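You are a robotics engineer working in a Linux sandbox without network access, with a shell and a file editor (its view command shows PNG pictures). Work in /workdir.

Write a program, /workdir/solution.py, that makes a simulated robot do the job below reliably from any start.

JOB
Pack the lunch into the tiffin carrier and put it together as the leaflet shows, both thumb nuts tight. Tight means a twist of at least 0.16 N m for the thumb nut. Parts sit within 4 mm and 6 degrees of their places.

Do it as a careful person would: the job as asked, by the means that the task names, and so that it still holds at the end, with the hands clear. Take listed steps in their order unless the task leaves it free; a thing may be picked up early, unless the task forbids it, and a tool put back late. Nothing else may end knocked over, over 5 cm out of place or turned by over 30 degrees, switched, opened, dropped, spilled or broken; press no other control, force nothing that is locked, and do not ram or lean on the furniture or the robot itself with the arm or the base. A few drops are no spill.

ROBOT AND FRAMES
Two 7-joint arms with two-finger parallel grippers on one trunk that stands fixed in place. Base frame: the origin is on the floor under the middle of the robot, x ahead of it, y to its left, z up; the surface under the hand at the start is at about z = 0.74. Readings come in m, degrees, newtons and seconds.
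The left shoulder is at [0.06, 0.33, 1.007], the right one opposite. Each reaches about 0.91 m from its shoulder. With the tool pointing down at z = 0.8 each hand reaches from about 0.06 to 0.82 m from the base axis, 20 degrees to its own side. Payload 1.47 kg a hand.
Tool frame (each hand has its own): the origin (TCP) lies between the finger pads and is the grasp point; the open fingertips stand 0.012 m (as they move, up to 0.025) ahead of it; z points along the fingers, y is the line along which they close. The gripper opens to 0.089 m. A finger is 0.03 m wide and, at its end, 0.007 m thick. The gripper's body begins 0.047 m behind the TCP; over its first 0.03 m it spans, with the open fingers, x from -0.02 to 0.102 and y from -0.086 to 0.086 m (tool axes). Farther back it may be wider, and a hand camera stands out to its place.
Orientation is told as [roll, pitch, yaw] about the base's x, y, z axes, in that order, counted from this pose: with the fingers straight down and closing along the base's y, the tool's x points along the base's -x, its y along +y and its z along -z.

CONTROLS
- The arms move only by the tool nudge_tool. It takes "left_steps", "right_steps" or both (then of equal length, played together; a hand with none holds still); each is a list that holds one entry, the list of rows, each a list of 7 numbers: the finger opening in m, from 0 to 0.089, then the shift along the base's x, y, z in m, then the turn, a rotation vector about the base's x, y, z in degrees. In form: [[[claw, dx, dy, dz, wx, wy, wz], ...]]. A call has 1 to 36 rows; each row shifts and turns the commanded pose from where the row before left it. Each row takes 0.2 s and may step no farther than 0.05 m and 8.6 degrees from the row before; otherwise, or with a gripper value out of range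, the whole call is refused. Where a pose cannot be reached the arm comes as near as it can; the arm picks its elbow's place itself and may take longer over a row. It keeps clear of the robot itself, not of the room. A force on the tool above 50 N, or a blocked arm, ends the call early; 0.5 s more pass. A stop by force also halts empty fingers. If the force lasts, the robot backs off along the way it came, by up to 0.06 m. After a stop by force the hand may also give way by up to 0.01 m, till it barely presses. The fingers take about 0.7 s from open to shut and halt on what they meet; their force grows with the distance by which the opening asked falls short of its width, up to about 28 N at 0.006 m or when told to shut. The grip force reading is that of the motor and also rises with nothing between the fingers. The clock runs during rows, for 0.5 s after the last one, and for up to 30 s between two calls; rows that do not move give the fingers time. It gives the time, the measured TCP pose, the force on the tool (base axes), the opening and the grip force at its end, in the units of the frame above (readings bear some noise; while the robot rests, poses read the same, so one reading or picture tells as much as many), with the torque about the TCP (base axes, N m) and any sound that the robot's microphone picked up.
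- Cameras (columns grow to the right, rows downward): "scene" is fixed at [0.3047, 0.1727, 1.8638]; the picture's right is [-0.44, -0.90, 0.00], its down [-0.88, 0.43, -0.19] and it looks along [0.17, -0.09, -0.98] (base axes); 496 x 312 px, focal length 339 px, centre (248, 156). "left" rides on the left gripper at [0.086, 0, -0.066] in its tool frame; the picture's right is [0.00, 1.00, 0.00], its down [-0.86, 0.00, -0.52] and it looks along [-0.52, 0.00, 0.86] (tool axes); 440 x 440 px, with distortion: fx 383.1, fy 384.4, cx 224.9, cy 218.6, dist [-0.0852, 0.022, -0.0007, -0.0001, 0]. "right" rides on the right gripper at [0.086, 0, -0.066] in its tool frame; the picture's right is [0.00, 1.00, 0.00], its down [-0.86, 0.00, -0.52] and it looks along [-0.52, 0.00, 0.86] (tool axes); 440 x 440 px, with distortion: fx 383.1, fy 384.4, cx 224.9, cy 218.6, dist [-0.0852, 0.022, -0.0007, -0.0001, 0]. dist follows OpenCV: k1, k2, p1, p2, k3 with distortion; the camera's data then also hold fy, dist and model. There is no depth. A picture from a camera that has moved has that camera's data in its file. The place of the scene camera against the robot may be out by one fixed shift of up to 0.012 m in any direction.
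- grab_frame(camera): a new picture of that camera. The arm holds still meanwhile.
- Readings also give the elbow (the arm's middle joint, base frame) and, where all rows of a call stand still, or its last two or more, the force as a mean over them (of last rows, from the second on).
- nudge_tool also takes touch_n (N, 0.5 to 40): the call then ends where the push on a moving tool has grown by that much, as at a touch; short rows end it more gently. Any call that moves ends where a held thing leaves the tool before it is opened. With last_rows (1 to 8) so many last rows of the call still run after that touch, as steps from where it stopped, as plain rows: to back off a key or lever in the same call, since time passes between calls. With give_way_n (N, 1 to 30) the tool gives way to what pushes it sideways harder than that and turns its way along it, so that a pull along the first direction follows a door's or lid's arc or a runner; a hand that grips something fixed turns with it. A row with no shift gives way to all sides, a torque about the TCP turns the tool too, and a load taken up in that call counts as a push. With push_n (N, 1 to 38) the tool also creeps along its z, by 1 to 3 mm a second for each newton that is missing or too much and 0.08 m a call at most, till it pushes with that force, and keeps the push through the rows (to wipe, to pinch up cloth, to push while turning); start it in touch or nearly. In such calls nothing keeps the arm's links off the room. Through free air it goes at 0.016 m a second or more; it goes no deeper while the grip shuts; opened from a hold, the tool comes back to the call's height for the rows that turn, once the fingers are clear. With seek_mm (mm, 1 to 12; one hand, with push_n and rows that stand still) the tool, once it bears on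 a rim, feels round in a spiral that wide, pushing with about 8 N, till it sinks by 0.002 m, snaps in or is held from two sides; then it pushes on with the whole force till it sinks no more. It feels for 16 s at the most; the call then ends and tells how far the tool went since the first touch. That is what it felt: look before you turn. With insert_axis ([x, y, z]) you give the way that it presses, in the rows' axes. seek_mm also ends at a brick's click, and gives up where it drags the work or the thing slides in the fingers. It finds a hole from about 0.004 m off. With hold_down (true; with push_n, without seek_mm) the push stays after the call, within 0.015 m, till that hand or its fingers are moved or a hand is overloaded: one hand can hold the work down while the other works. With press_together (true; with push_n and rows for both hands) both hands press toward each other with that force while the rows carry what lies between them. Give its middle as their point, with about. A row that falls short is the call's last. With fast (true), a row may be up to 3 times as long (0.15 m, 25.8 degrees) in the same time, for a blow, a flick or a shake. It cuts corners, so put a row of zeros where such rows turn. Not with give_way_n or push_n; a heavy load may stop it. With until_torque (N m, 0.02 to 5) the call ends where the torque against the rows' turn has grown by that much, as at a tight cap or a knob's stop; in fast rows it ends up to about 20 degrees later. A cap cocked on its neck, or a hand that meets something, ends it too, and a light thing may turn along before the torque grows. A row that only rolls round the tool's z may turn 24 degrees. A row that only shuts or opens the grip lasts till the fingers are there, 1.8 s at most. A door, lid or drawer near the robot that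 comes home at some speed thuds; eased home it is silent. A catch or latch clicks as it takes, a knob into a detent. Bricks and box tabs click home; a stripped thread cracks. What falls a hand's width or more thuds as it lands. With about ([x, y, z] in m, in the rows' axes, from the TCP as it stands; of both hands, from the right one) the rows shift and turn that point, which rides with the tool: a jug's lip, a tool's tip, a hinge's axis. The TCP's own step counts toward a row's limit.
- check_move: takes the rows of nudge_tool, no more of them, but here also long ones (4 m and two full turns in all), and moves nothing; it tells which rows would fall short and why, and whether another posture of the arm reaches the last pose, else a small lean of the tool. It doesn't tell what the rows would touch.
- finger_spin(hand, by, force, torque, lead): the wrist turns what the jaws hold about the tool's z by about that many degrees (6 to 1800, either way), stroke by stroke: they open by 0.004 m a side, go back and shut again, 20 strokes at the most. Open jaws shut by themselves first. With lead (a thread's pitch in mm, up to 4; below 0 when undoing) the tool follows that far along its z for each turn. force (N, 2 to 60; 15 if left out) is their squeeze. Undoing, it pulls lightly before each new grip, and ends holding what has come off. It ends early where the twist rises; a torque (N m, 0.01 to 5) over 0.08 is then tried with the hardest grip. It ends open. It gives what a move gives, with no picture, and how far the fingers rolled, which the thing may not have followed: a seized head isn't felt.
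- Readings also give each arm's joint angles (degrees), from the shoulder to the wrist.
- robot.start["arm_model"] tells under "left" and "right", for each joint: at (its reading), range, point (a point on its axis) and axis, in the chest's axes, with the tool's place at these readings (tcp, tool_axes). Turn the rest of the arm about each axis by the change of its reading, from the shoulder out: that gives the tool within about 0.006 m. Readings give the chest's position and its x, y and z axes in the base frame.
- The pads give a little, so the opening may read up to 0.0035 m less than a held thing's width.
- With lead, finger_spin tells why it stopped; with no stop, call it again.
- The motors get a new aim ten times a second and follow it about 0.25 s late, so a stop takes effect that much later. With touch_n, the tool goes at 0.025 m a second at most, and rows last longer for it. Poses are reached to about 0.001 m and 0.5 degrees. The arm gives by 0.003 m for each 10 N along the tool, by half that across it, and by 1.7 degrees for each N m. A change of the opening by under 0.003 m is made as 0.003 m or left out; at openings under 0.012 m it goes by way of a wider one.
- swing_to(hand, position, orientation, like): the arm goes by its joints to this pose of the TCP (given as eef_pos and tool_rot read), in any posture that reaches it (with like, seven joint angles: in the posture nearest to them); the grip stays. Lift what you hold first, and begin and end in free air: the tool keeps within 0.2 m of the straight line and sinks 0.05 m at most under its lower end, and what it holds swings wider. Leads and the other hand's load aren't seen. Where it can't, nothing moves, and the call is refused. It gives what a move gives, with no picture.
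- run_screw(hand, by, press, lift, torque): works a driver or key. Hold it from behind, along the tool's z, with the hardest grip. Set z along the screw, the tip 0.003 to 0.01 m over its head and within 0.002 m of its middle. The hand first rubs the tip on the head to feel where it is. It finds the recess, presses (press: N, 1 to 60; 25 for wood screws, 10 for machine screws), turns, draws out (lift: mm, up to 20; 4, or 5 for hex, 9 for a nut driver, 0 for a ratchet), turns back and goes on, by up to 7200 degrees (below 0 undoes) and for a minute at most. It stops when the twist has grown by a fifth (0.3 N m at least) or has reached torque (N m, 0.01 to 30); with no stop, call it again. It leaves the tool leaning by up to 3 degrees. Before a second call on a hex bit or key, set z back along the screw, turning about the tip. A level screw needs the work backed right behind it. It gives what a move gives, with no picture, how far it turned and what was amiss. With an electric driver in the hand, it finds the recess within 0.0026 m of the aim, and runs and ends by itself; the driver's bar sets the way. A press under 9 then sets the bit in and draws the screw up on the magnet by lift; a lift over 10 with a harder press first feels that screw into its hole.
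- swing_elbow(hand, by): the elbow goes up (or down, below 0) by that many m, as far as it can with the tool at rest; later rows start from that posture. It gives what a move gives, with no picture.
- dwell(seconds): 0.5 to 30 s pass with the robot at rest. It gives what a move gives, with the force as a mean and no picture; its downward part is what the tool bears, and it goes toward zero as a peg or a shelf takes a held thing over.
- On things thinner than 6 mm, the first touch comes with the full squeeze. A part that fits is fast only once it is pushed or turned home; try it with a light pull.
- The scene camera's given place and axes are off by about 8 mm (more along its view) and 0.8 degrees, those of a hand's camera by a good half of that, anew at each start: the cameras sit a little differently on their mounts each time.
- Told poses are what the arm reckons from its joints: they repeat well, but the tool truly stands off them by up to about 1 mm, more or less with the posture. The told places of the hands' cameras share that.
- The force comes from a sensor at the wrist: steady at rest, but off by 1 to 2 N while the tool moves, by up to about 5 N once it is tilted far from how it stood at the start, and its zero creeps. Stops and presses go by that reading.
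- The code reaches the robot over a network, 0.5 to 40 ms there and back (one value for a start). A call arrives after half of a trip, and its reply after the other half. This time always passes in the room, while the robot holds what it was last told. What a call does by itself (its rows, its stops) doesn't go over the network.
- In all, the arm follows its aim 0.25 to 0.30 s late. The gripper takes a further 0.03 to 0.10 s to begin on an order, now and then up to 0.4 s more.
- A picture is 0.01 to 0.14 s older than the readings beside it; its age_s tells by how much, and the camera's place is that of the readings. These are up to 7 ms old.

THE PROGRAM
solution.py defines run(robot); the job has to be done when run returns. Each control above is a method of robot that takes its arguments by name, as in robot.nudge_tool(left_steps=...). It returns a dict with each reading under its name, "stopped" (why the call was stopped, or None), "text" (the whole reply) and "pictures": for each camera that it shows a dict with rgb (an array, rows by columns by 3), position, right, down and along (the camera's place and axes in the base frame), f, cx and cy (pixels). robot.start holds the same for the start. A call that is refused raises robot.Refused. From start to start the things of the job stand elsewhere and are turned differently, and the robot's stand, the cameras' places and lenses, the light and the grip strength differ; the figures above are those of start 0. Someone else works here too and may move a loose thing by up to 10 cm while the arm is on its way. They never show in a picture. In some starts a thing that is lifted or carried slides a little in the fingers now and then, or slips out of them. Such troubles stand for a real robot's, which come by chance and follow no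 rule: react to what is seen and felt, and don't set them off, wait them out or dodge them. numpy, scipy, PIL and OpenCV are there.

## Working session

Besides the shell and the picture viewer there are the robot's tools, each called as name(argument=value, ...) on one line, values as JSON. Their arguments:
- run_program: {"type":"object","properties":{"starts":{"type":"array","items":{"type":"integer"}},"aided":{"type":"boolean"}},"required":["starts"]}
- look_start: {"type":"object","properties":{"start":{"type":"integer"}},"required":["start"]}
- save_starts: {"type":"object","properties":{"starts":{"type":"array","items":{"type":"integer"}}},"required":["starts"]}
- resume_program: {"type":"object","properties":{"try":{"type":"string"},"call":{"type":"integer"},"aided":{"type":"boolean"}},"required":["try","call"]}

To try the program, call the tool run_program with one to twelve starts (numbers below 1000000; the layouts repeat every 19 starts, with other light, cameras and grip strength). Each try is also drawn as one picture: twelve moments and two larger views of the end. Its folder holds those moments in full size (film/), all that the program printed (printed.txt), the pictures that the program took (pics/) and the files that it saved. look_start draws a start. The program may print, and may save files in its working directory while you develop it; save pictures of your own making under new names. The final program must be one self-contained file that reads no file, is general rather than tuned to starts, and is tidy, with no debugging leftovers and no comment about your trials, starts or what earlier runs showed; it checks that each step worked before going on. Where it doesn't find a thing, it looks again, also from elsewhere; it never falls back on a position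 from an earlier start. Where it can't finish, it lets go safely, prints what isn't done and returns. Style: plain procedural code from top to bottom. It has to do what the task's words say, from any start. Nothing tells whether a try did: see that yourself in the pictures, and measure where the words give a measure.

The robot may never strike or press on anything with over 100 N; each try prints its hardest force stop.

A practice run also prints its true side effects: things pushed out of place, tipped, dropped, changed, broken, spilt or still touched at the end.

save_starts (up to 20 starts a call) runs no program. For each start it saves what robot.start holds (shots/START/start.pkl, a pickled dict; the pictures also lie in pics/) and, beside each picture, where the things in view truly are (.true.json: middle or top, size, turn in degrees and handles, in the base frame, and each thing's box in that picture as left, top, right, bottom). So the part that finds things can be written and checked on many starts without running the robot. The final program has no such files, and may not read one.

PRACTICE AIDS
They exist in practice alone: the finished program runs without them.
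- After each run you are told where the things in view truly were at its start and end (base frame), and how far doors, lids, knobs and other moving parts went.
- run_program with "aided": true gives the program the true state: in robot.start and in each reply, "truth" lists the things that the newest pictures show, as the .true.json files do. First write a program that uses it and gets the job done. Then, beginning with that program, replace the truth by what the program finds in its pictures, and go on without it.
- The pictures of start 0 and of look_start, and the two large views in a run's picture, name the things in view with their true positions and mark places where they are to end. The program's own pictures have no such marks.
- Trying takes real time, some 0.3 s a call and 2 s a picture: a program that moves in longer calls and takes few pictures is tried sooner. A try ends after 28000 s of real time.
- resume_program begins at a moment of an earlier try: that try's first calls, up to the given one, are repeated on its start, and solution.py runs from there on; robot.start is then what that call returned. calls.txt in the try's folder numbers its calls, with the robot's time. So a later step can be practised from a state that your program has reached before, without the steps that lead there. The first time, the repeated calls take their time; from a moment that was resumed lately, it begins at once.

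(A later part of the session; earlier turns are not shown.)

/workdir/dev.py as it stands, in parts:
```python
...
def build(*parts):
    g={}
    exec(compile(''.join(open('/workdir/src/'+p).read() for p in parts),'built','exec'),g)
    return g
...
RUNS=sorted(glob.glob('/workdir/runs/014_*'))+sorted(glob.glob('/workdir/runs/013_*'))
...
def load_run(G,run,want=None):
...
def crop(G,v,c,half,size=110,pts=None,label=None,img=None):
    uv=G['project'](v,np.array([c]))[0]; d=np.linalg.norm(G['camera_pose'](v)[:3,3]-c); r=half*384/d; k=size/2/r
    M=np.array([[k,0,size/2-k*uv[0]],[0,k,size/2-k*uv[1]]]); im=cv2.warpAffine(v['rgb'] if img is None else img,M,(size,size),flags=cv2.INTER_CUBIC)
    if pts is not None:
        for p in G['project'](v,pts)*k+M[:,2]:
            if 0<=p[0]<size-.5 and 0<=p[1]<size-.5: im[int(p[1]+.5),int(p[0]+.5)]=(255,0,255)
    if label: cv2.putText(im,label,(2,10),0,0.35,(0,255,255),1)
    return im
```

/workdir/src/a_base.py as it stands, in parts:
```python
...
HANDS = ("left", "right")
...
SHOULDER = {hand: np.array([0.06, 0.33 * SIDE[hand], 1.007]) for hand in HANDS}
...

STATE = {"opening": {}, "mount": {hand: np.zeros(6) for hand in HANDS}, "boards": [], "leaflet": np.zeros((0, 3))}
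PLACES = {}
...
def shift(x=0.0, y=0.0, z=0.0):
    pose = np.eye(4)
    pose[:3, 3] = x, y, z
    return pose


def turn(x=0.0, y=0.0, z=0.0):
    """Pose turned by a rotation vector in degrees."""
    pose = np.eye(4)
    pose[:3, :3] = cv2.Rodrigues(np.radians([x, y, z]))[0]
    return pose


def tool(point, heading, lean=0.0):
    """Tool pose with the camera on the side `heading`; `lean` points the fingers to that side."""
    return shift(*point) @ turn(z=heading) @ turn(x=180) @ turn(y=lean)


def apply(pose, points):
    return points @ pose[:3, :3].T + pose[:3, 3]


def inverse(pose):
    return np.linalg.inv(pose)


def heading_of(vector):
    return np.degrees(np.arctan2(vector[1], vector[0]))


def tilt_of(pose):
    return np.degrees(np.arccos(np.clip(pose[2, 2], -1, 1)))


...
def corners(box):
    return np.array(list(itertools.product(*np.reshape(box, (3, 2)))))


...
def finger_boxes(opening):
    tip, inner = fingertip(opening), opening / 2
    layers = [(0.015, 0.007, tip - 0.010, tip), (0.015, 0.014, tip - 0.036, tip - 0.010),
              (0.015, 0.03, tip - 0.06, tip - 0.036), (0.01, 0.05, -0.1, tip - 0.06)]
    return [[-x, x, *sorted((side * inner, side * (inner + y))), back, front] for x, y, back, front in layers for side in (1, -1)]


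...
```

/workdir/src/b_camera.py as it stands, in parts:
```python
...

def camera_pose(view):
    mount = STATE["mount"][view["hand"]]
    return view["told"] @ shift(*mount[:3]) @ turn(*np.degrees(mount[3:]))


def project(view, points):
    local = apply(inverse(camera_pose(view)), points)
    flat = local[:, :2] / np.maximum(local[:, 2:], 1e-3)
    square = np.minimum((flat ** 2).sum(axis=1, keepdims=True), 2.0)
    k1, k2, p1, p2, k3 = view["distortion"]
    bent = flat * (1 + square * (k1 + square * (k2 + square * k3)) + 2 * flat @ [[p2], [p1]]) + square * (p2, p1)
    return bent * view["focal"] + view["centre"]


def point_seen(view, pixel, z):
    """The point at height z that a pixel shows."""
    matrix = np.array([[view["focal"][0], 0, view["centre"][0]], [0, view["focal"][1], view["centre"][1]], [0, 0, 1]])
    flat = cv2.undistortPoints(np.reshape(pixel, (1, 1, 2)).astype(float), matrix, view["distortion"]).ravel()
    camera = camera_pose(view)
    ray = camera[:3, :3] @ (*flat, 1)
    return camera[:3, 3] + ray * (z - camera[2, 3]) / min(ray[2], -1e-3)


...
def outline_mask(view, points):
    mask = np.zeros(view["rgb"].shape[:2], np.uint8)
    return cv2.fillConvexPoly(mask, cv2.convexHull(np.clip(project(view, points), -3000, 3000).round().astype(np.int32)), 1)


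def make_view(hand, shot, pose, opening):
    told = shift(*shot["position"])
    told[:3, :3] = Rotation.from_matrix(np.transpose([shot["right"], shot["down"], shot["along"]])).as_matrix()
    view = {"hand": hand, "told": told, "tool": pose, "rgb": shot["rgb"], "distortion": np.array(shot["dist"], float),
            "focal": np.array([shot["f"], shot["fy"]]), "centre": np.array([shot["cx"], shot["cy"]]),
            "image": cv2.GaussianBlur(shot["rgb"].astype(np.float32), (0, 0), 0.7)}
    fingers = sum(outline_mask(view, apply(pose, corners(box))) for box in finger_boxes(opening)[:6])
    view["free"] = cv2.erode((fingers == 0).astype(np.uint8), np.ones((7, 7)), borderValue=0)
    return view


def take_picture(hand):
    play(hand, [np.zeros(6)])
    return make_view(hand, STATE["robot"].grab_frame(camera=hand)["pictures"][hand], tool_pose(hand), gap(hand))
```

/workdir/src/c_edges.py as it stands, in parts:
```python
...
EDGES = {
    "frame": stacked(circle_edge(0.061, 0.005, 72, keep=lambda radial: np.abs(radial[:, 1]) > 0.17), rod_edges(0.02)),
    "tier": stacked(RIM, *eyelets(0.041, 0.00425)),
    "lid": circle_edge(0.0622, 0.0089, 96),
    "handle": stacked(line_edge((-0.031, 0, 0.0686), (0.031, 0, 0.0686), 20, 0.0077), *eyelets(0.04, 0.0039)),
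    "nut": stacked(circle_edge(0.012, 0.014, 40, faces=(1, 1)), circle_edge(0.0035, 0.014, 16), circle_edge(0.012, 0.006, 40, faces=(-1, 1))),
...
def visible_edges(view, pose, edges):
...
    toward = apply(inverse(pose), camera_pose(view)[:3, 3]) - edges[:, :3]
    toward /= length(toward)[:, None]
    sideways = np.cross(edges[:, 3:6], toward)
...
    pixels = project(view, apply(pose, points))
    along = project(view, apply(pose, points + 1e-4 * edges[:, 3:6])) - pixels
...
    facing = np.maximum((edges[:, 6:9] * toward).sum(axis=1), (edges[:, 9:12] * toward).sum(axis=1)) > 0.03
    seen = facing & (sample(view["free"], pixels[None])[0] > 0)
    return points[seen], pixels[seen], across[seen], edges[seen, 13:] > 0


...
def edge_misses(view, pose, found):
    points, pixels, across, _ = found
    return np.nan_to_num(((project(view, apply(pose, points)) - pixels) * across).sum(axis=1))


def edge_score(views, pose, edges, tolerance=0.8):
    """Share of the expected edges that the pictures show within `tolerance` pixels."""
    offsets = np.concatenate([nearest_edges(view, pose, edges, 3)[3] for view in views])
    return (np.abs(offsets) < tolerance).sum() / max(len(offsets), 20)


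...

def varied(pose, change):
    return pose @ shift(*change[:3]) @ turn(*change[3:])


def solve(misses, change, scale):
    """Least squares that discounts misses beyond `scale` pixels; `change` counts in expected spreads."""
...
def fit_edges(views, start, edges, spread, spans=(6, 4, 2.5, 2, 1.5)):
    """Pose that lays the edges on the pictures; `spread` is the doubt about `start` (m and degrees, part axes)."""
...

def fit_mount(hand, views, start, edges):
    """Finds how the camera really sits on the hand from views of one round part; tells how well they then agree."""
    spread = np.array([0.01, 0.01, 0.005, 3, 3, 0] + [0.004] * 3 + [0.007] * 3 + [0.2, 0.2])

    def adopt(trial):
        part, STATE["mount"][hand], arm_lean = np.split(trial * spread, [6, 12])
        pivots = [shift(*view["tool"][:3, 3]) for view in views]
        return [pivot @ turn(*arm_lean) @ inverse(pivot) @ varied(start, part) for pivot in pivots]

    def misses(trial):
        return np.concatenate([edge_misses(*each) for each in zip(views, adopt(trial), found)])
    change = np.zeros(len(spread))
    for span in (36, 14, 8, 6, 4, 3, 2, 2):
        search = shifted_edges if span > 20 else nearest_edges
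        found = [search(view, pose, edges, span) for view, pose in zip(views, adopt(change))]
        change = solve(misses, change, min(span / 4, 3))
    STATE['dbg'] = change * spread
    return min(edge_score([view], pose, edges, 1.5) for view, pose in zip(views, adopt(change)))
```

```bash
cd /workdir && python - <<'EOF'
s=open('src/b_camera.py').read()
a=s.index('def camera_pose'); b=s.index('def project')
s=s[:a]+'''def camera_pose(view):
    """The told camera pose, put right by the measured mount (shift, turn) and the lean of the real tool."""
    mount = STATE["mount"][view["hand"]]
    pivot = shift(*view["tool"][:3, 3]) @ turn(z=heading_of(view["tool"][:3, 3] - SHOULDER[view["hand"]]))
    return pivot @ turn(*mount[6:]) @ inverse(pivot) @ varied(view["told"], mount[:6])


'''+s[b:]
s=s.replace("inverse(camera_pose(view))",'inverse(view["camera"])').replace("    camera = camera_pose(view)\n",'    camera = view["camera"]\n')
a=s.index('    fingers = sum'); b=s.index('def take_picture')
s=s[:a]+'''    return aimed(view)


'''+s[b:]
s=s.replace('"tool": pose, "rgb"','"tool": pose, "opening": opening, "rgb"')
s=s.replace('def make_view','''def aimed(view):
    """Sets a view's camera pose and the mask of what the fingers leave free."""
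    view["camera"] = camera_pose(view)
    fingers = sum(outline_mask(view, apply(view["tool"], corners(box))) for box in finger_boxes(view["opening"])[:6])
    view["free"] = cv2.erode((fingers == 0).astype(np.uint8), np.ones((7, 7)), borderValue=0)
    return view


def make_view''')
open('src/b_camera.py','w').write(s)
s=open('src/c_edges.py').read()
s=s.replace("camera_pose(view)[:3, 3]",'view["camera"][:3, 3]')
s=s.replace('''def varied(pose, change):
    return pose @ shift(*change[:3]) @ turn(*change[3:])


''','')
a=s.index('def fit_mount')
s=s[:a]+'''def fit_mount(hand, views, start, edges):
    """Finds how the camera really sits, from views of one round part that lies flat; tells how well they then agree."""
    spread = np.array([0.01, 0.01, 0.0002, 0.02, 0.02, 0] + [0.004] * 3 + [0.4] * 3 + [0.1, 0.1])

    def adopt(trial):
        part, STATE["mount"][hand] = np.split(trial * spread, [6])
        for view in views:
            view["camera"] = camera_pose(view)
        return varied(start, part)

    def misses(trial):
        pose = adopt(trial)
        return np.concatenate([edge_misses(view, pose, edge) for view, edge in zip(views, found)])
    change = np.zeros(len(spread))
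    for span in (36, 14, 8, 6, 4, 3, 2, 2):
        search = shifted_edges if span > 20 else nearest_edges
        found = [search(view, adopt(change), edges, span) for view in views]
        change = solve(misses, change, min(span / 4, 3))
    STATE['dbg'] = change * spread
    return min(edge_score([view], adopt(change), edges, 1.5) for view in views)

'''
open('src/c_edges.py','w').write(s)
s=open('src/a_base.py').read()
s=s.replace("np.zeros(6) for hand in HANDS}","np.zeros(8) for hand in HANDS}")
s=s.replace("def tool(point",'''def varied(pose, change):
    return pose @ shift(*change[:3]) @ turn(*change[3:])


def tool(point''')
open('src/a_base.py','w').write(s)
s=open('dev.py').read().replace("G['camera_pose'](v)","v['camera']"); open('dev.py','w').write(s)
EOF
cat > t_cal.py <<'EOF'
from dev import *
G=build('a_base.py','b_camera.py','c_edges.py'); globals().update(G)
M={}
for run in RUNS:
    for h in HANDS: STATE['mount'][h]=np.zeros(8)
    V,T=load_run(G,run,['cal','survey','look yellow','look lid'])
    for h,n,E in (('left','yellow tier',RIM),('right','lid',EDGES['lid'])):
        t=[t for t in T if t['name']==n][0]; vs=[v for v in V if v['hand']==h and len(visible_edges(v,t['pose'],E)[0])>0.7*len(E)]; t0=time.time()
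        P=shift(0.003,-0.003,0)@t['pose']; P[2,3]=round(P[2,3],2)
        if t['tilt']>2: P=fit_edges(vs,P,E,np.array([.01,.01,.001,5,5,0]),(12,8,6,4))
        fit_mount(h,vs[::2],P,E); ma=STATE['mount'][h].copy(); fit_mount(h,vs[1::2],P,E); mb=STATE['mount'][h].copy(); sc=fit_mount(h,vs,P,E); d=STATE['dbg']; P=varied(P,d[:6])
        print(run[-7:],h[0],len(vs),((P-t['pose'])[:3,3]*1000).round(1),'tilt %.1f'%tilt_of(P),(STATE['mount'][h]*np.r_[[1000]*3,[1]*5]).round(2),'sc %.2f'%sc,'half',((ma-mb)[:3]*1000).round(1))
    M[run]=dict(STATE['mount'])
pickle.dump(M,open('mounts.pkl','wb'))
EOF
python t_cal.py
```

```text
_start0 l 12 [ 0.7 -0.1 -0.5] tilt 0.0 [ 5.87 -3.61 -9.49 -0.11 -0.2  -0.02 -0.01 -0.02] sc 0.82 half [-0.1  0.5  0.4]
_start0 r 14 [-0.1  0.1  0.3] tilt 0.0 [-0.95  1.09 -2.82 -0.12  0.04  0.2  -0.04 -0.04] sc 0.97 half [ 0.  -0.4 -0. ]
_start1 l 13 [ 0.3 -0.2  0.4] tilt 0.0 [  2.63   1.9  -11.14   0.02  -0.28   0.19  -0.    -0.02] sc 0.88 half [1.4 1.5 2. ]
_start1 r 12 [-1.7  0.5 -0.1] tilt 0.1 [ 1.29  2.3  -6.59  0.33 -0.05 -0.23  0.69  0.31] sc 0.90 half [0.5 0.6 0.1]
start12 l 12 [0.8 2.2 0.8] tilt 5.8 [ 1.31 -0.25  2.76 -0.07  0.27  0.   -0.09 -0.14] sc 0.76 half [ 0.2 -0.4  0.1]
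start12 r 14 [ 0.2 -0.5  1. ] tilt 0.0 [-2.57  2.86 -4.87 -0.05 -0.29 -0.35 -0.14  0.04] sc 0.91 half [-0.4 -0.2  0.1]
start15 l 11 [-0.4 -0.3  0.1] tilt 0.0 [ 1.08  0.85  0.13 -0.32 -0.24 -0.03  0.04 -0.06] sc 0.78 half [-0.4  0.6  1.1]
start15 r 12 [ 0.1 -0.9  0.5] tilt 0.0 [-0.12  0.27  8.84 -0.2   0.05  0.03 -0.16 -0.07] sc 0.94 half [-1.7  0.2  0.3]
start23 l 13 [-1.2  0.2 -0.2] tilt 0.0 [ 2.24 -3.93 -3.64 -0.04  0.38 -0.35  0.2  -0.04] sc 0.76 half [ 0.3  1.8 -0.7]
start23 r 13 [0.2 0.3 0.3] tilt 0.0 [5.67 4.26 4.09 0.05 0.55 0.15 0.03 0.  ] sc 0.92 half [-0.5  0.   0.8]
start25 l 12 [-0.1  0.3 -0.1] tilt 0.0 [-0.32  0.36  5.71  0.01  0.44  0.27  0.07 -0.  ] sc 0.85 half [-0.3 -1.8 -1.9]
start25 r 12 [-0.4  0.2  0.3] tilt 0.0 [ 7.    2.41  1.29  0.38 -0.15 -0.16  0.05 -0.03] sc 0.92 half [-1.   0.2  0.4]
_start3 l 13 [ 0.3 -0.6 -0.5] tilt 0.0 [ 1.62  5.02  5.45  0.04 -0.04  0.06  0.01 -0.03] sc 0.80 half [-0.8  1.3 -1.1]
_start3 r 13 [0.2 0.4 0.4] tilt 0.0 [ 2.04  2.4   6.23  0.05 -0.21 -0.36  0.01  0.07] sc 0.91 half [ 0.2  0.2 -0.6]
_start8 l 13 [-0.5  0.1 -0.2] tilt 0.0 [-2.26  2.37  1.58 -0.1  -0.18 -0.07  0.04 -0.03] sc 0.90 half [-0.9  0.7  0.9]
_start8 r 15 [ 0.1 -0.2  0.3] tilt 0.0 [ 1.51  1.73  2.6   0.15  0.08 -0.15 -0.08 -0.  ] sc 0.96 half [ 0.1  0.  -0.1]
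_start9 l 14 [ 0.1  0.4 -0.2] tilt 0.0 [-4.9   1.18 -0.93  0.36  0.02 -0.46  0.    0.01] sc 0.83 half [ 1.8 -0.9 -0.7]
_start9 r 12 [ 0.1  0.  -0.2] tilt 0.0 [ 2.52  0.08  9.2  -0.02  0.45 -0.04 -0.15  0.14] sc 0.98 half [-0.4  0.5  0.1]
start11 l 11 [-0.6  3.  -4.6] tilt 6.1 [ 0.31 -0.7   1.4  -0.41 -0.32  0.12 -0.    0.18] sc 0.76 half [-0.3 -0.1 -0.3]
start11 r 10 [0.2 0.3 0.1] tilt 0.0 [-0.15 -0.49  2.38  0.11  0.25 -0.   -0.09  0.03] sc 0.97 half [-0.9 -0.2  0.1]
_start4 l 10 [ 0.   0.  -0.4] tilt 0.0 [ 0.95 -1.7   3.53 -0.34  0.03 -0.25  0.02  0.06] sc 0.85 half [-2.3  0.1  1.8]
_start4 r 12 [0.1 0.1 0.1] tilt 0.0 [-2.05 -3.98 -7.44  0.21  0.09 -0.15  0.02  0.13] sc 0.91 half [-0.8  1.5  0.3]
_start6 l 10 [-0.6 -0.  -0.3] tilt 0.0 [-4.37  2.18 -1.34  0.25 -0.15 -0.5  -0.   -0.07] sc 0.82 half [ 1.2 -0.1 -1.4]
_start6 r 12 [-0.1  0.5  0.7] tilt 0.0 [-2.46 -3.09 11.1   0.09 -0.16 -0.12 -0.02 -0.1 ] sc 0.97 half [-0.4 -0.7  0.4]
```

```bash
cd /workdir && ls && wc -l src/* && cat src/a_base.py
```

```text
dev.py
g1.py
g2.py
geo.py
kin.py
lay.py
lib0.py
mont.py
mount7.pkl
mounts.pkl
pics
runs
shots
solution.py
src
start0
t2.py
t_cal.py
test_assembly.py
v
vis0.py
  302 src/a_base.py
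   59 src/b_camera.py
  160 src/c_edges.py
   61 src/z_collect.py
  582 total
"""Packs the lunch into the tiffin carrier and assembles it in the order of the leaflet.

Poses are 4x4 matrices in the base frame. A part's own frame has its origin in the middle of its
underside, z up and x along the line of the rods (for food: along the direction that the jaws do not close in).
"""
import itertools

import cv2
import numpy as np
from scipy.spatial.transform import Rotation

HANDS = ("left", "right")
SIDE = {"left": 1, "right": -1}
SHOULDER = {hand: np.array([0.06, 0.33 * SIDE[hand], 1.007]) for hand in HANDS}
TABLE = 0.74
BOARD_THICKNESS = 0.01
TRAVEL_HEIGHT = 1.0
IDLE_OPENING = 0.089
CAMERA = np.array([0.086, 0.0, -0.066])
SIGHT = np.array([-0.42, 0.0, 0.907])
ROD_OFFSET = 0.077
ROD_TOP = 0.1965

STATE = {"opening": {}, "mount": {hand: np.zeros(8) for hand in HANDS}, "boards": [], "leaflet": np.zeros((0, 3))}
PLACES = {}


class Setback(Exception):
    """A step did not work; the caller may try it again."""


# ---------------------------------------------------------------- geometry

def shift(x=0.0, y=0.0, z=0.0):
    pose = np.eye(4)
    pose[:3, 3] = x, y, z
    return pose


def turn(x=0.0, y=0.0, z=0.0):
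    """Pose turned by a rotation vector in degrees."""
    pose = np.eye(4)
    pose[:3, :3] = cv2.Rodrigues(np.radians([x, y, z]))[0]
    return pose


def varied(pose, change):
    return pose @ shift(*change[:3]) @ turn(*change[3:])


def tool(point, heading, lean=0.0):
    """Tool pose with the camera on the side `heading`; `lean` points the fingers to that side."""
    return shift(*point) @ turn(z=heading) @ turn(x=180) @ turn(y=lean)


def apply(pose, points):
    return points @ pose[:3, :3].T + pose[:3, 3]


def inverse(pose):
    return np.linalg.inv(pose)


def heading_of(vector):
    return np.degrees(np.arctan2(vector[1], vector[0]))


def tilt_of(pose):
    return np.degrees(np.arccos(np.clip(pose[2, 2], -1, 1)))


def rotation_between(start, end):
    return Rotation.from_matrix(end[:3, :3] @ start[:3, :3].T).as_rotvec(degrees=True)


def length(vector):
    return np.linalg.norm(vector, axis=-1)


def ring(radius, z, count=24, x=0.0):
    angle = np.arange(count) * 2 * np.pi / count
    return np.c_[x + radius * np.cos(angle), radius * np.sin(angle), np.full(count, z)]


def corners(box):
    return np.array(list(itertools.product(*np.reshape(box, (3, 2)))))


# ---------------------------------------------------------------- shapes

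def stacked(*layers):
    return np.vstack(layers)


def both_ends(points):
    return np.vstack([points + (ROD_OFFSET, 0, 0), points - (ROD_OFFSET, 0, 0)])


SHAPES = {
    "frame": stacked(ring(0.061, 0.005, 48), both_ends(ring(0.01, 0.005, 8)),
                     *[both_ends(ring(0.003, z, 4)) for z in np.linspace(0.01, ROD_TOP, 24)]),
    "tier": stacked(*[ring(0.062, z, 64) for z in (0.0, 0.018, 0.035, 0.052)], both_ends(ring(0.009, 0.041, 8))),
    "parcel": stacked(*[corners([-0.019, 0.019, -0.026, 0.026, 0, 0.028]) * (a, b, 1) for a in (0, 1) for b in (0, 0.5, 1)]),
    "pot": stacked(ring(0.02, 0.0), ring(0.021, 0.023), ring(0.021, 0.031)),
    "noodles": stacked(*[ring(0.0265, z) * (1.66, 1, 1) for z in (0.0, 0.015, 0.03)]),
    "lid": stacked(ring(0.0622, 0.009, 48), ring(0.04, 0.014), ring(0.0104, 0.029, 8)),
    "handle": stacked(*[both_ends(ring(0.009, z, 8)) for z in (0.0, 0.02, 0.04)],
                      *[corners([x, x, -0.008, 0.008, 0.04, 0.076 if abs(x) < 0.045 else 0.04]) for x in np.arange(-0.07, 0.071, 0.01)]),
    "nut": stacked(ring(0.007, 0.0, 16), ring(0.012, 0.006), ring(0.012, 0.014)),
}


def kind_of(name):
    return next(word for word in name.split() if word in SHAPES)


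def fingertip(opening):
    """How far the fingertips stand ahead of the TCP."""
    return 0.025 - 0.013 * (opening / 0.089) ** 3.1


def finger_boxes(opening):
    tip, inner = fingertip(opening), opening / 2
    layers = [(0.015, 0.007, tip - 0.010, tip), (0.015, 0.014, tip - 0.036, tip - 0.010),
              (0.015, 0.03, tip - 0.06, tip - 0.036), (0.01, 0.05, -0.1, tip - 0.06)]
    return [[-x, x, *sorted((side * inner, side * (inner + y))), back, front] for x, y, back, front in layers for side in (1, -1)]


def gripper_boxes(opening):
    """Boxes (x from, x to, y from, y to, z from, z to) round fingers, body, camera, its strut and the wrist."""
    return np.array(finger_boxes(opening) + [
        [-0.025, 0.025, -0.052, 0.052, -0.08, -0.045], [-0.056, 0.038, -0.052, 0.052, -0.15, -0.078],
        [0.073, 0.109, -0.013, 0.013, -0.095, -0.059], [0.037, 0.085, -0.006, 0.006, -0.125, -0.085],
        [-0.05, 0.05, -0.05, 0.05, -0.3, -0.15]])


# ---------------------------------------------------------------- room to move in

def ground_height(points, margin=0.0):
    """Height of the table or of a board under each point, with the boards grown by a margin."""
    height = np.full(len(points), TABLE)
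    for pose, size in STATE["boards"]:
        local = apply(inverse(pose), points)[:, :2]
        height[(np.abs(local) < size / 2 + margin).all(axis=1)] = TABLE + BOARD_THICKNESS
    return height


def obstacles(*ignored):
    clouds = [apply(pose, SHAPES[kind_of(name)]) for name, pose in PLACES.items() if name not in ignored]
    return np.vstack(clouds + [STATE["leaflet"]])


def clearance(pose, opening, cloud):
    """Distance from the gripper to the nearest point of a cloud, 0.03 at the most."""
    local = apply(inverse(pose), cloud)
    local = local[(np.abs(local[:, :2]) < 0.14).all(axis=1) & (local[:, 2] < 0.055)][:, None]
    boxes = gripper_boxes(opening)
    return length(np.maximum(np.maximum(boxes[:, ::2] - local, local - boxes[:, 1::2]), 0)).min(initial=0.03)


def posture(hand, pose):
    """Joint angles with the arm in an upright plane, and the distance from shoulder to wrist."""
    upper, fore = 0.2977, 0.3512
    z = pose[:3, 2]
    flange = pose[:3, 3] - 0.247 * z - SHOULDER[hand]
    azimuth = np.arctan2(flange[1], flange[0])
    outward = np.array([np.cos(azimuth), np.sin(azimuth), 0])
    across = np.cross([-outward[1], outward[0], 0], z)
    across = -across / length(across)
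    wrist = flange - 0.076 * across
    span = length(wrist)
    bend = np.arccos(np.clip((span ** 2 - upper ** 2 - fore ** 2) / (2 * upper * fore), -1, 1))
    shoulder = np.arctan2(wrist @ outward, wrist[2]) - np.arctan2(fore * np.sin(bend), upper + fore * np.cos(bend)) - np.radians(10.16)
    elbow = bend + np.radians(22.93)
    pitch = np.arctan2(z @ outward, z[2]) % (2 * np.pi) - shoulder - elbow
    roll = np.arctan2(np.cross(across, pose[:3, 0]) @ z, across @ pose[:3, 0])
    return np.degrees([-SIDE[hand] * azimuth, shoulder, 0, elbow, 0, pitch, -SIDE[hand] * roll]), span


def reachable(hand, pose):
    """True if the arm gets there neither stretched nor folded, and with its elbow not out to the side."""
    joints, span = posture(hand, pose)
    elbow_out = -0.295 * np.sin(np.radians(joints[1])) * np.sin(np.radians(joints[0]))
    return 0.26 < span < 0.638 and joints[1] > -55 and elbow_out < 0.05 and joints[3] < 172 and abs(joints[6]) < 160


# ---------------------------------------------------------------- moving

def command(name, **arguments):
    robot = STATE["robot"]
    try:
        STATE["reading"] = getattr(robot, name)(**arguments)
    except robot.Refused as refusal:
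        raise Setback(f"{name} was refused: {refusal}")
    return STATE["reading"]["stopped"]


def tool_pose(hand):
    reading = STATE["reading"]
    pose = shift(*reading[hand + "_eef_pos"])
    pose[:3, :3] = Rotation.from_euler("xyz", reading[hand + "_tool_rot"], degrees=True).as_matrix()
    return pose @ turn(y=180)


def gap(hand):
    return STATE["reading"][hand + "_finger_gap"]


def play(hand, steps, **options):
    """Runs steps (shift and turn) with the hand's present opening; tells why they stopped, if they did."""
    rows = [[float(value) for value in (STATE["opening"][hand], *step)] for step in steps]
    for first in range(0, len(rows), 36):
        stopped = command("nudge_tool", **{hand + "_steps": [rows[first:first + 36]]}, **options)
        if stopped:
            return stopped
    return None


def set_opening(hand, opening):
    STATE["opening"][hand] = opening
    play(hand, [np.zeros(6)] * 2)


def move(hand, goal, step=0.035, **options):
    """Straight move that ends at rest."""
    now = tool_pose(hand)
    change = np.r_[goal[:3, 3] - now[:3, 3], rotation_between(now, goal)]
    count = int(max(1, np.ceil(length(change[:3]) / step), np.ceil(length(change[3:]) / 7)))
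    return play(hand, [change / count] * count + [np.zeros(6)], **options)


def swing(hand, goal):
    angles = Rotation.from_matrix((goal @ turn(y=180))[:3, :3]).as_euler("xyz", degrees=True)
    stopped = command("swing_to", hand=hand, position=goal[:3, 3].tolist(), orientation=angles.tolist(),
                      like=posture(hand, goal)[0].tolist())
    if stopped or length(tool_pose(hand)[:3, 3] - goal[:3, 3]) > 0.01:
        raise Setback(f"the {hand} arm did not arrive: {stopped}")


def above(hand, pose, height):
    """The pose raised to a height, and drawn toward the shoulder if the arm needs that."""
    raised = shift(z=max(0.0, height - pose[2, 3])) @ pose
    inward = (SHOULDER[hand] - raised[:3, 3]) * (1, 1, 0)
    while posture(hand, raised)[1] > 0.635:
        raised = shift(*(0.005 * inward / length(inward))) @ raised
    return raised


def rise(hand, height=TRAVEL_HEIGHT):
    if tool_pose(hand)[2, 3] < height - 0.005:
        move(hand, above(hand, tool_pose(hand), height))


def park_pose(hand):
    return tool((0.36, 0.5, 1.08), 30) if hand == "left" else tool((0.38, -0.33, 1.08), 0)


def park(hand):
    if length(tool_pose(hand)[:3, 3] - park_pose(hand)[:3, 3]) > 0.01:
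        rise(hand)
        swing(hand, park_pose(hand))


def other(hand):
    return HANDS[hand == "left"]


def travel(hand, goal, height=TRAVEL_HEIGHT):
    """Goes up, across over everything on the table, and down to the goal."""
    park(other(hand))
    rise(hand, height)
    swing(hand, above(hand, goal, height))
    if goal[2, 3] < height and move(hand, goal):
        raise Setback(f"the {hand} hand met something on its way down")


def view_poses(hand, target, count, distances=(), leans=(0, 15, 30, 45), first=0):
    """Reachable tool poses that show the target unhidden from well spread directions."""
    cloud = obstacles()
    screens = cloud[length(cloud - target) > 0.03] - target
    options = []
    for heading, lean in itertools.product(range(first, first + 360, 20), leans):
        pose = tool((0, 0, 0), heading, lean)
        ray, eye = pose[:3, :3] @ SIGHT, pose[:3, :3] @ CAMERA
        lowest = max(0.16, (TRAVEL_HEIGHT + 0.001 + eye[2] - target[2]) / -ray[2])
        hidden = ((screens @ ray < 0) & (length(np.cross(screens, ray)) < 0.012)).sum() > 2
        for distance in distances or (lowest,):
            pose = tool(target - ray * distance - eye, heading, lean)
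            inside = SIDE[hand] * (pose[1, 3] - 0.25 * pose[1, 2]) < max(SIDE[hand] * target[1] + 0.03, 0.33)
            if inside and reachable(hand, pose) and clearance(pose, IDLE_OPENING, cloud) > 0.025:
                joints = posture(hand, pose)[0]
                effort = lean / 200 + abs(joints[6]) / 900 + hidden
                options.append((pose, np.r_[ray, 0.2 * pose[:3, 0], 4 * distance * bool(distances)], effort, joints[6]))
    if len(options) < count:
        raise Setback(f"the {hand} camera cannot be brought to see {target.round(2)}")
    pairs = itertools.combinations(options, 2)
    chosen = list(max(pairs, key=lambda pair: min(0.7, length(pair[0][1] - pair[1][1])) - pair[0][2] - pair[1][2]))
    while len(chosen) < count:
        chosen.append(max(options, key=lambda option: min(length(option[1] - c[1]) for c in chosen) - option[2]))
    chosen.sort(key=lambda option: option[3] * (1 if STATE["reading"][hand + "_joint angles"][6] < 0 else -1))
    return [option[0] for option in chosen]
```

```bash
cd /workdir && cat src/b_camera.py src/c_edges.py
```

```text
# ---------------------------------------------------------------- pictures

def camera_pose(view):
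    """The told camera pose, put right by the measured mount (shift, turn) and the lean of the real tool."""
    mount = STATE["mount"][view["hand"]]
    pivot = shift(*view["tool"][:3, 3]) @ turn(z=heading_of(view["tool"][:3, 3] - SHOULDER[view["hand"]]))
    return pivot @ turn(*mount[6:]) @ inverse(pivot) @ varied(view["told"], mount[:6])


def project(view, points):
    local = apply(inverse(view["camera"]), points)
    flat = local[:, :2] / np.maximum(local[:, 2:], 1e-3)
    square = np.minimum((flat ** 2).sum(axis=1, keepdims=True), 2.0)
    k1, k2, p1, p2, k3 = view["distortion"]
    bent = flat * (1 + square * (k1 + square * (k2 + square * k3)) + 2 * flat @ [[p2], [p1]]) + square * (p2, p1)
    return bent * view["focal"] + view["centre"]


def point_seen(view, pixel, z):
    """The point at height z that a pixel shows."""
    matrix = np.array([[view["focal"][0], 0, view["centre"][0]], [0, view["focal"][1], view["centre"][1]], [0, 0, 1]])
    flat = cv2.undistortPoints(np.reshape(pixel, (1, 1, 2)).astype(float), matrix, view["distortion"]).ravel()
    camera = view["camera"]
    ray = camera[:3, :3] @ (*flat, 1)
    return camera[:3, 3] + ray * (z - camera[2, 3]) / min(ray[2], -1e-3)


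def sample(image, pixels):
    pixels = pixels.astype(np.float32)
    return cv2.remap(image, pixels[..., 0], pixels[..., 1], cv2.INTER_LINEAR)


def outline_mask(view, points):
    mask = np.zeros(view["rgb"].shape[:2], np.uint8)
    return cv2.fillConvexPoly(mask, cv2.convexHull(np.clip(project(view, points), -3000, 3000).round().astype(np.int32)), 1)


def aimed(view):
    """Sets a view's camera pose and the mask of what the fingers leave free."""
    view["camera"] = camera_pose(view)
    fingers = sum(outline_mask(view, apply(view["tool"], corners(box))) for box in finger_boxes(view["opening"])[:6])
    view["free"] = cv2.erode((fingers == 0).astype(np.uint8), np.ones((7, 7)), borderValue=0)
    return view


def make_view(hand, shot, pose, opening):
    told = shift(*shot["position"])
    told[:3, :3] = Rotation.from_matrix(np.transpose([shot["right"], shot["down"], shot["along"]])).as_matrix()
    view = {"hand": hand, "told": told, "tool": pose, "opening": opening, "rgb": shot["rgb"], "distortion": np.array(shot["dist"], float),
            "focal": np.array([shot["f"], shot["fy"]]), "centre": np.array([shot["cx"], shot["cy"]]),
            "image": cv2.GaussianBlur(shot["rgb"].astype(np.float32), (0, 0), 0.7)}
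    return aimed(view)


def take_picture(hand):
    play(hand, [np.zeros(6)])
    return make_view(hand, STATE["robot"].grab_frame(camera=hand)["pictures"][hand], tool_pose(hand), gap(hand))


# ---------------------------------------------------------------- fitting parts to edges

UP = np.array([0.0, 0.0, 1.0])


def edge_rows(points, tangents, face_a, face_b, tube=0.0, dark=False):
    """Edge samples: point, tangent, normals of the two faces that meet there, radius of a round bar, darkness."""
    sides = [(points, sign * tangents, face_a, face_b) for sign in ((1, -1) if tube else (1,))]
    return np.vstack([np.column_stack([np.broadcast_to(column, points.shape) for column in side]
                                      + [np.full((len(points), 2), (tube, dark))]) for side in sides])


def circle_edge(radius, z, count, x=0.0, faces=(1, 0), keep=lambda radial: slice(None), **bar):
    """`faces`: the flat face looks up (1), down (-1) or is absent (0); the round face looks out (1) or in (-1)."""
    radial = ring(1.0, 0.0, count)
    radial = radial[keep(radial)]
    return edge_rows(radial * radius + (x, 0, z), np.cross(UP, radial), faces[0] * UP, faces[1] * radial, **bar)


def line_edge(start, end, count, tube=0.0):
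    return edge_rows(np.linspace(start, end, count), np.subtract(end, start) / length(np.subtract(end, start)), UP, -UP, tube)


def eyelets(z, hole):
    return [edge for side in (1, -1) for edge in (
        circle_edge(hole, z, 16, side * ROD_OFFSET),
        circle_edge(0.009, z, 28, side * ROD_OFFSET, keep=lambda radial: side * radial[:, 0] > -0.5))]


def rod_edges(bottom):
    return stacked(*[line_edge((x, 0, bottom), (x, 0, ROD_TOP - 0.002), 30, 0.003) for x in (ROD_OFFSET, -ROD_OFFSET)])


RIM = circle_edge(0.0612, 0.0506, 72, tube=0.0018, dark=True)
EDGES = {
    "frame": stacked(circle_edge(0.061, 0.005, 72, keep=lambda radial: np.abs(radial[:, 1]) > 0.17), rod_edges(0.02)),
    "tier": stacked(RIM, *eyelets(0.041, 0.00425)),
    "lid": circle_edge(0.0622, 0.0089, 96),
    "handle": stacked(line_edge((-0.031, 0, 0.0686), (0.031, 0, 0.0686), 20, 0.0077), *eyelets(0.04, 0.0039)),
    "nut": stacked(circle_edge(0.012, 0.014, 40, faces=(1, 1)), circle_edge(0.0035, 0.014, 16), circle_edge(0.012, 0.006, 40, faces=(-1, 1))),
}


def visible_edges(view, pose, edges):
    """Points in the part's frame where the picture should show an edge, their pixels, directions across, darkness."""
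    toward = apply(inverse(pose), view["camera"][:3, 3]) - edges[:, :3]
    toward /= length(toward)[:, None]
    sideways = np.cross(edges[:, 3:6], toward)
    points = edges[:, :3] + edges[:, 12:13] * sideways / length(sideways)[:, None]
    pixels = project(view, apply(pose, points))
    along = project(view, apply(pose, points + 1e-4 * edges[:, 3:6])) - pixels
    across = along[:, ::-1] * (-1, 1) / length(along)[:, None]
    facing = np.maximum((edges[:, 6:9] * toward).sum(axis=1), (edges[:, 9:12] * toward).sum(axis=1)) > 0.03
    seen = facing & (sample(view["free"], pixels[None])[0] > 0)
    return points[seen], pixels[seen], across[seen], edges[seen, 13:] > 0


def contrast(inner, outer, dark):
    """Size of a colour step; for a dark bar only a step up to a brighter outside counts."""
    return length(outer - inner) * ~(dark & ((outer - inner).sum(axis=2) < 0))


def edge_profiles(view, pixels, across, dark, span):
    """Contrast at half-pixel steps across each expected edge."""
    steps = np.arange(-span - 1.5, span + 1.6, 0.5)
    line = pixels[:, None] + across[:, None] * steps[:, None]
    along = (across[:, ::-1] * (1, -1))[:, None]
    colours = sum(sample(view["image"], line + offset * along) for offset in (-1, 0, 1)) / 3
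    return steps[2:-2], contrast(colours[:, :-4], colours[:, 4:], dark)


def nearest_edges(view, pose, edges, span):
    """For each expected edge the best one within `span` pixels: part points, found pixels, directions, offsets."""
    points, pixels, across, dark = visible_edges(view, pose, edges)
    if not len(points):
        return points, pixels, across, np.zeros(0)
    steps, strength = edge_profiles(view, pixels, across, dark, span)
    peak = (strength[:, 1:-1] >= strength[:, :-2]) & (strength[:, 1:-1] > strength[:, 2:]) & (strength[:, 1:-1] > 12)
    score = peak * np.sqrt(strength[:, 1:-1]) * np.exp(-(steps[1:-1] / span) ** 2)
    best, row = score.argmax(axis=1) + 1, np.arange(len(points))
    before, top, after = strength[row, best - 1], strength[row, best], strength[row, best + 1]
    offset = steps[best] + 0.25 * (before - after) / np.minimum(before - 2 * top + after, -1e-6)
    offset[~peak.any(axis=1)] = np.nan
    return points, pixels + across * offset[:, None], across, offset


def edge_misses(view, pose, found):
    points, pixels, across, _ = found
    return np.nan_to_num(((project(view, apply(pose, points)) - pixels) * across).sum(axis=1))


def edge_score(views, pose, edges, tolerance=0.8):
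    """Share of the expected edges that the pictures show within `tolerance` pixels."""
    offsets = np.concatenate([nearest_edges(view, pose, edges, 3)[3] for view in views])
    return (np.abs(offsets) < tolerance).sum() / max(len(offsets), 20)


def edge_support(view, pose, edges, shifts=np.zeros((1, 2))):
    """Summed colour change across the expected edges, for each of some shifts in the picture."""
    _, pixels, across, dark = visible_edges(view, pose, edges)
    if not len(pixels):
        return np.zeros(len(shifts))
    spots, step = pixels[:, None] + shifts, 1.5 * across[:, None]
    return np.sqrt(contrast(sample(view["image"], spots - step), sample(view["image"], spots + step), dark)).sum(axis=0)


def shifted_edges(view, pose, edges, reach):
    """Like `nearest_edges`, for a part that may be far from where it is expected."""
    shifts = np.mgrid[-reach:reach + 1:2, -reach:reach + 1:2].reshape(2, -1).T
    points, pixels, across, _ = visible_edges(view, pose, edges)
    return points, pixels + shifts[edge_support(view, pose, edges, shifts).argmax()], across, None


def solve(misses, change, scale):
    """Least squares that discounts misses beyond `scale` pixels; `change` counts in expected spreads."""
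    for _ in range(4):
        miss = misses(change)
        slopes = np.transpose([(misses(change + 1e-3 * axis) - miss) / 1e-3 for axis in np.eye(len(change))])
        step = np.zeros(len(change))
        for _ in range(4):
            weighted = slopes.T / (1 + ((miss + slopes @ step) / scale) ** 2) / scale ** 2
            step = -np.linalg.solve(weighted @ slopes + np.eye(len(change)), weighted @ miss + change)
        change = change + step
        if np.abs(slopes @ step).max(initial=0) < 1:
            break
    return change


def fit_edges(views, start, edges, spread, spans=(6, 4, 2.5, 2, 1.5)):
    """Pose that lays the edges on the pictures; `spread` is the doubt about `start` (m and degrees, part axes)."""
    change = np.zeros(6)
    for span in spans:
        found = [nearest_edges(view, varied(start, change * spread), edges, span) for view in views]
        change = solve(lambda trial: np.concatenate([edge_misses(view, varied(start, trial * spread), edge)
                                                     for view, edge in zip(views, found)]), change, span / 4)
    return varied(start, change * spread)


def fit_mount(hand, views, start, edges):
    """Finds how the camera really sits, from views of one round part that lies flat; tells how well they then agree."""
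    spread = np.array([0.01, 0.01, 0.0002, 0.02, 0.02, 0] + [0.004] * 3 + [0.4] * 3 + [0.1, 0.1])

    def adopt(trial):
        part, STATE["mount"][hand] = np.split(trial * spread, [6])
        for view in views:
            view["camera"] = camera_pose(view)
        return varied(start, part)

    def misses(trial):
        pose = adopt(trial)
        return np.concatenate([edge_misses(view, pose, edge) for view, edge in zip(views, found)])
    change = np.zeros(len(spread))
    for span in (36, 14, 8, 6, 4, 3, 2, 2):
        search = shifted_edges if span > 20 else nearest_edges
        found = [search(view, adopt(change), edges, span) for view in views]
        change = solve(misses, change, min(span / 4, 3))
    STATE['dbg'] = change * spread
    return min(edge_score([view], adopt(change), edges, 1.5) for view in views)
```

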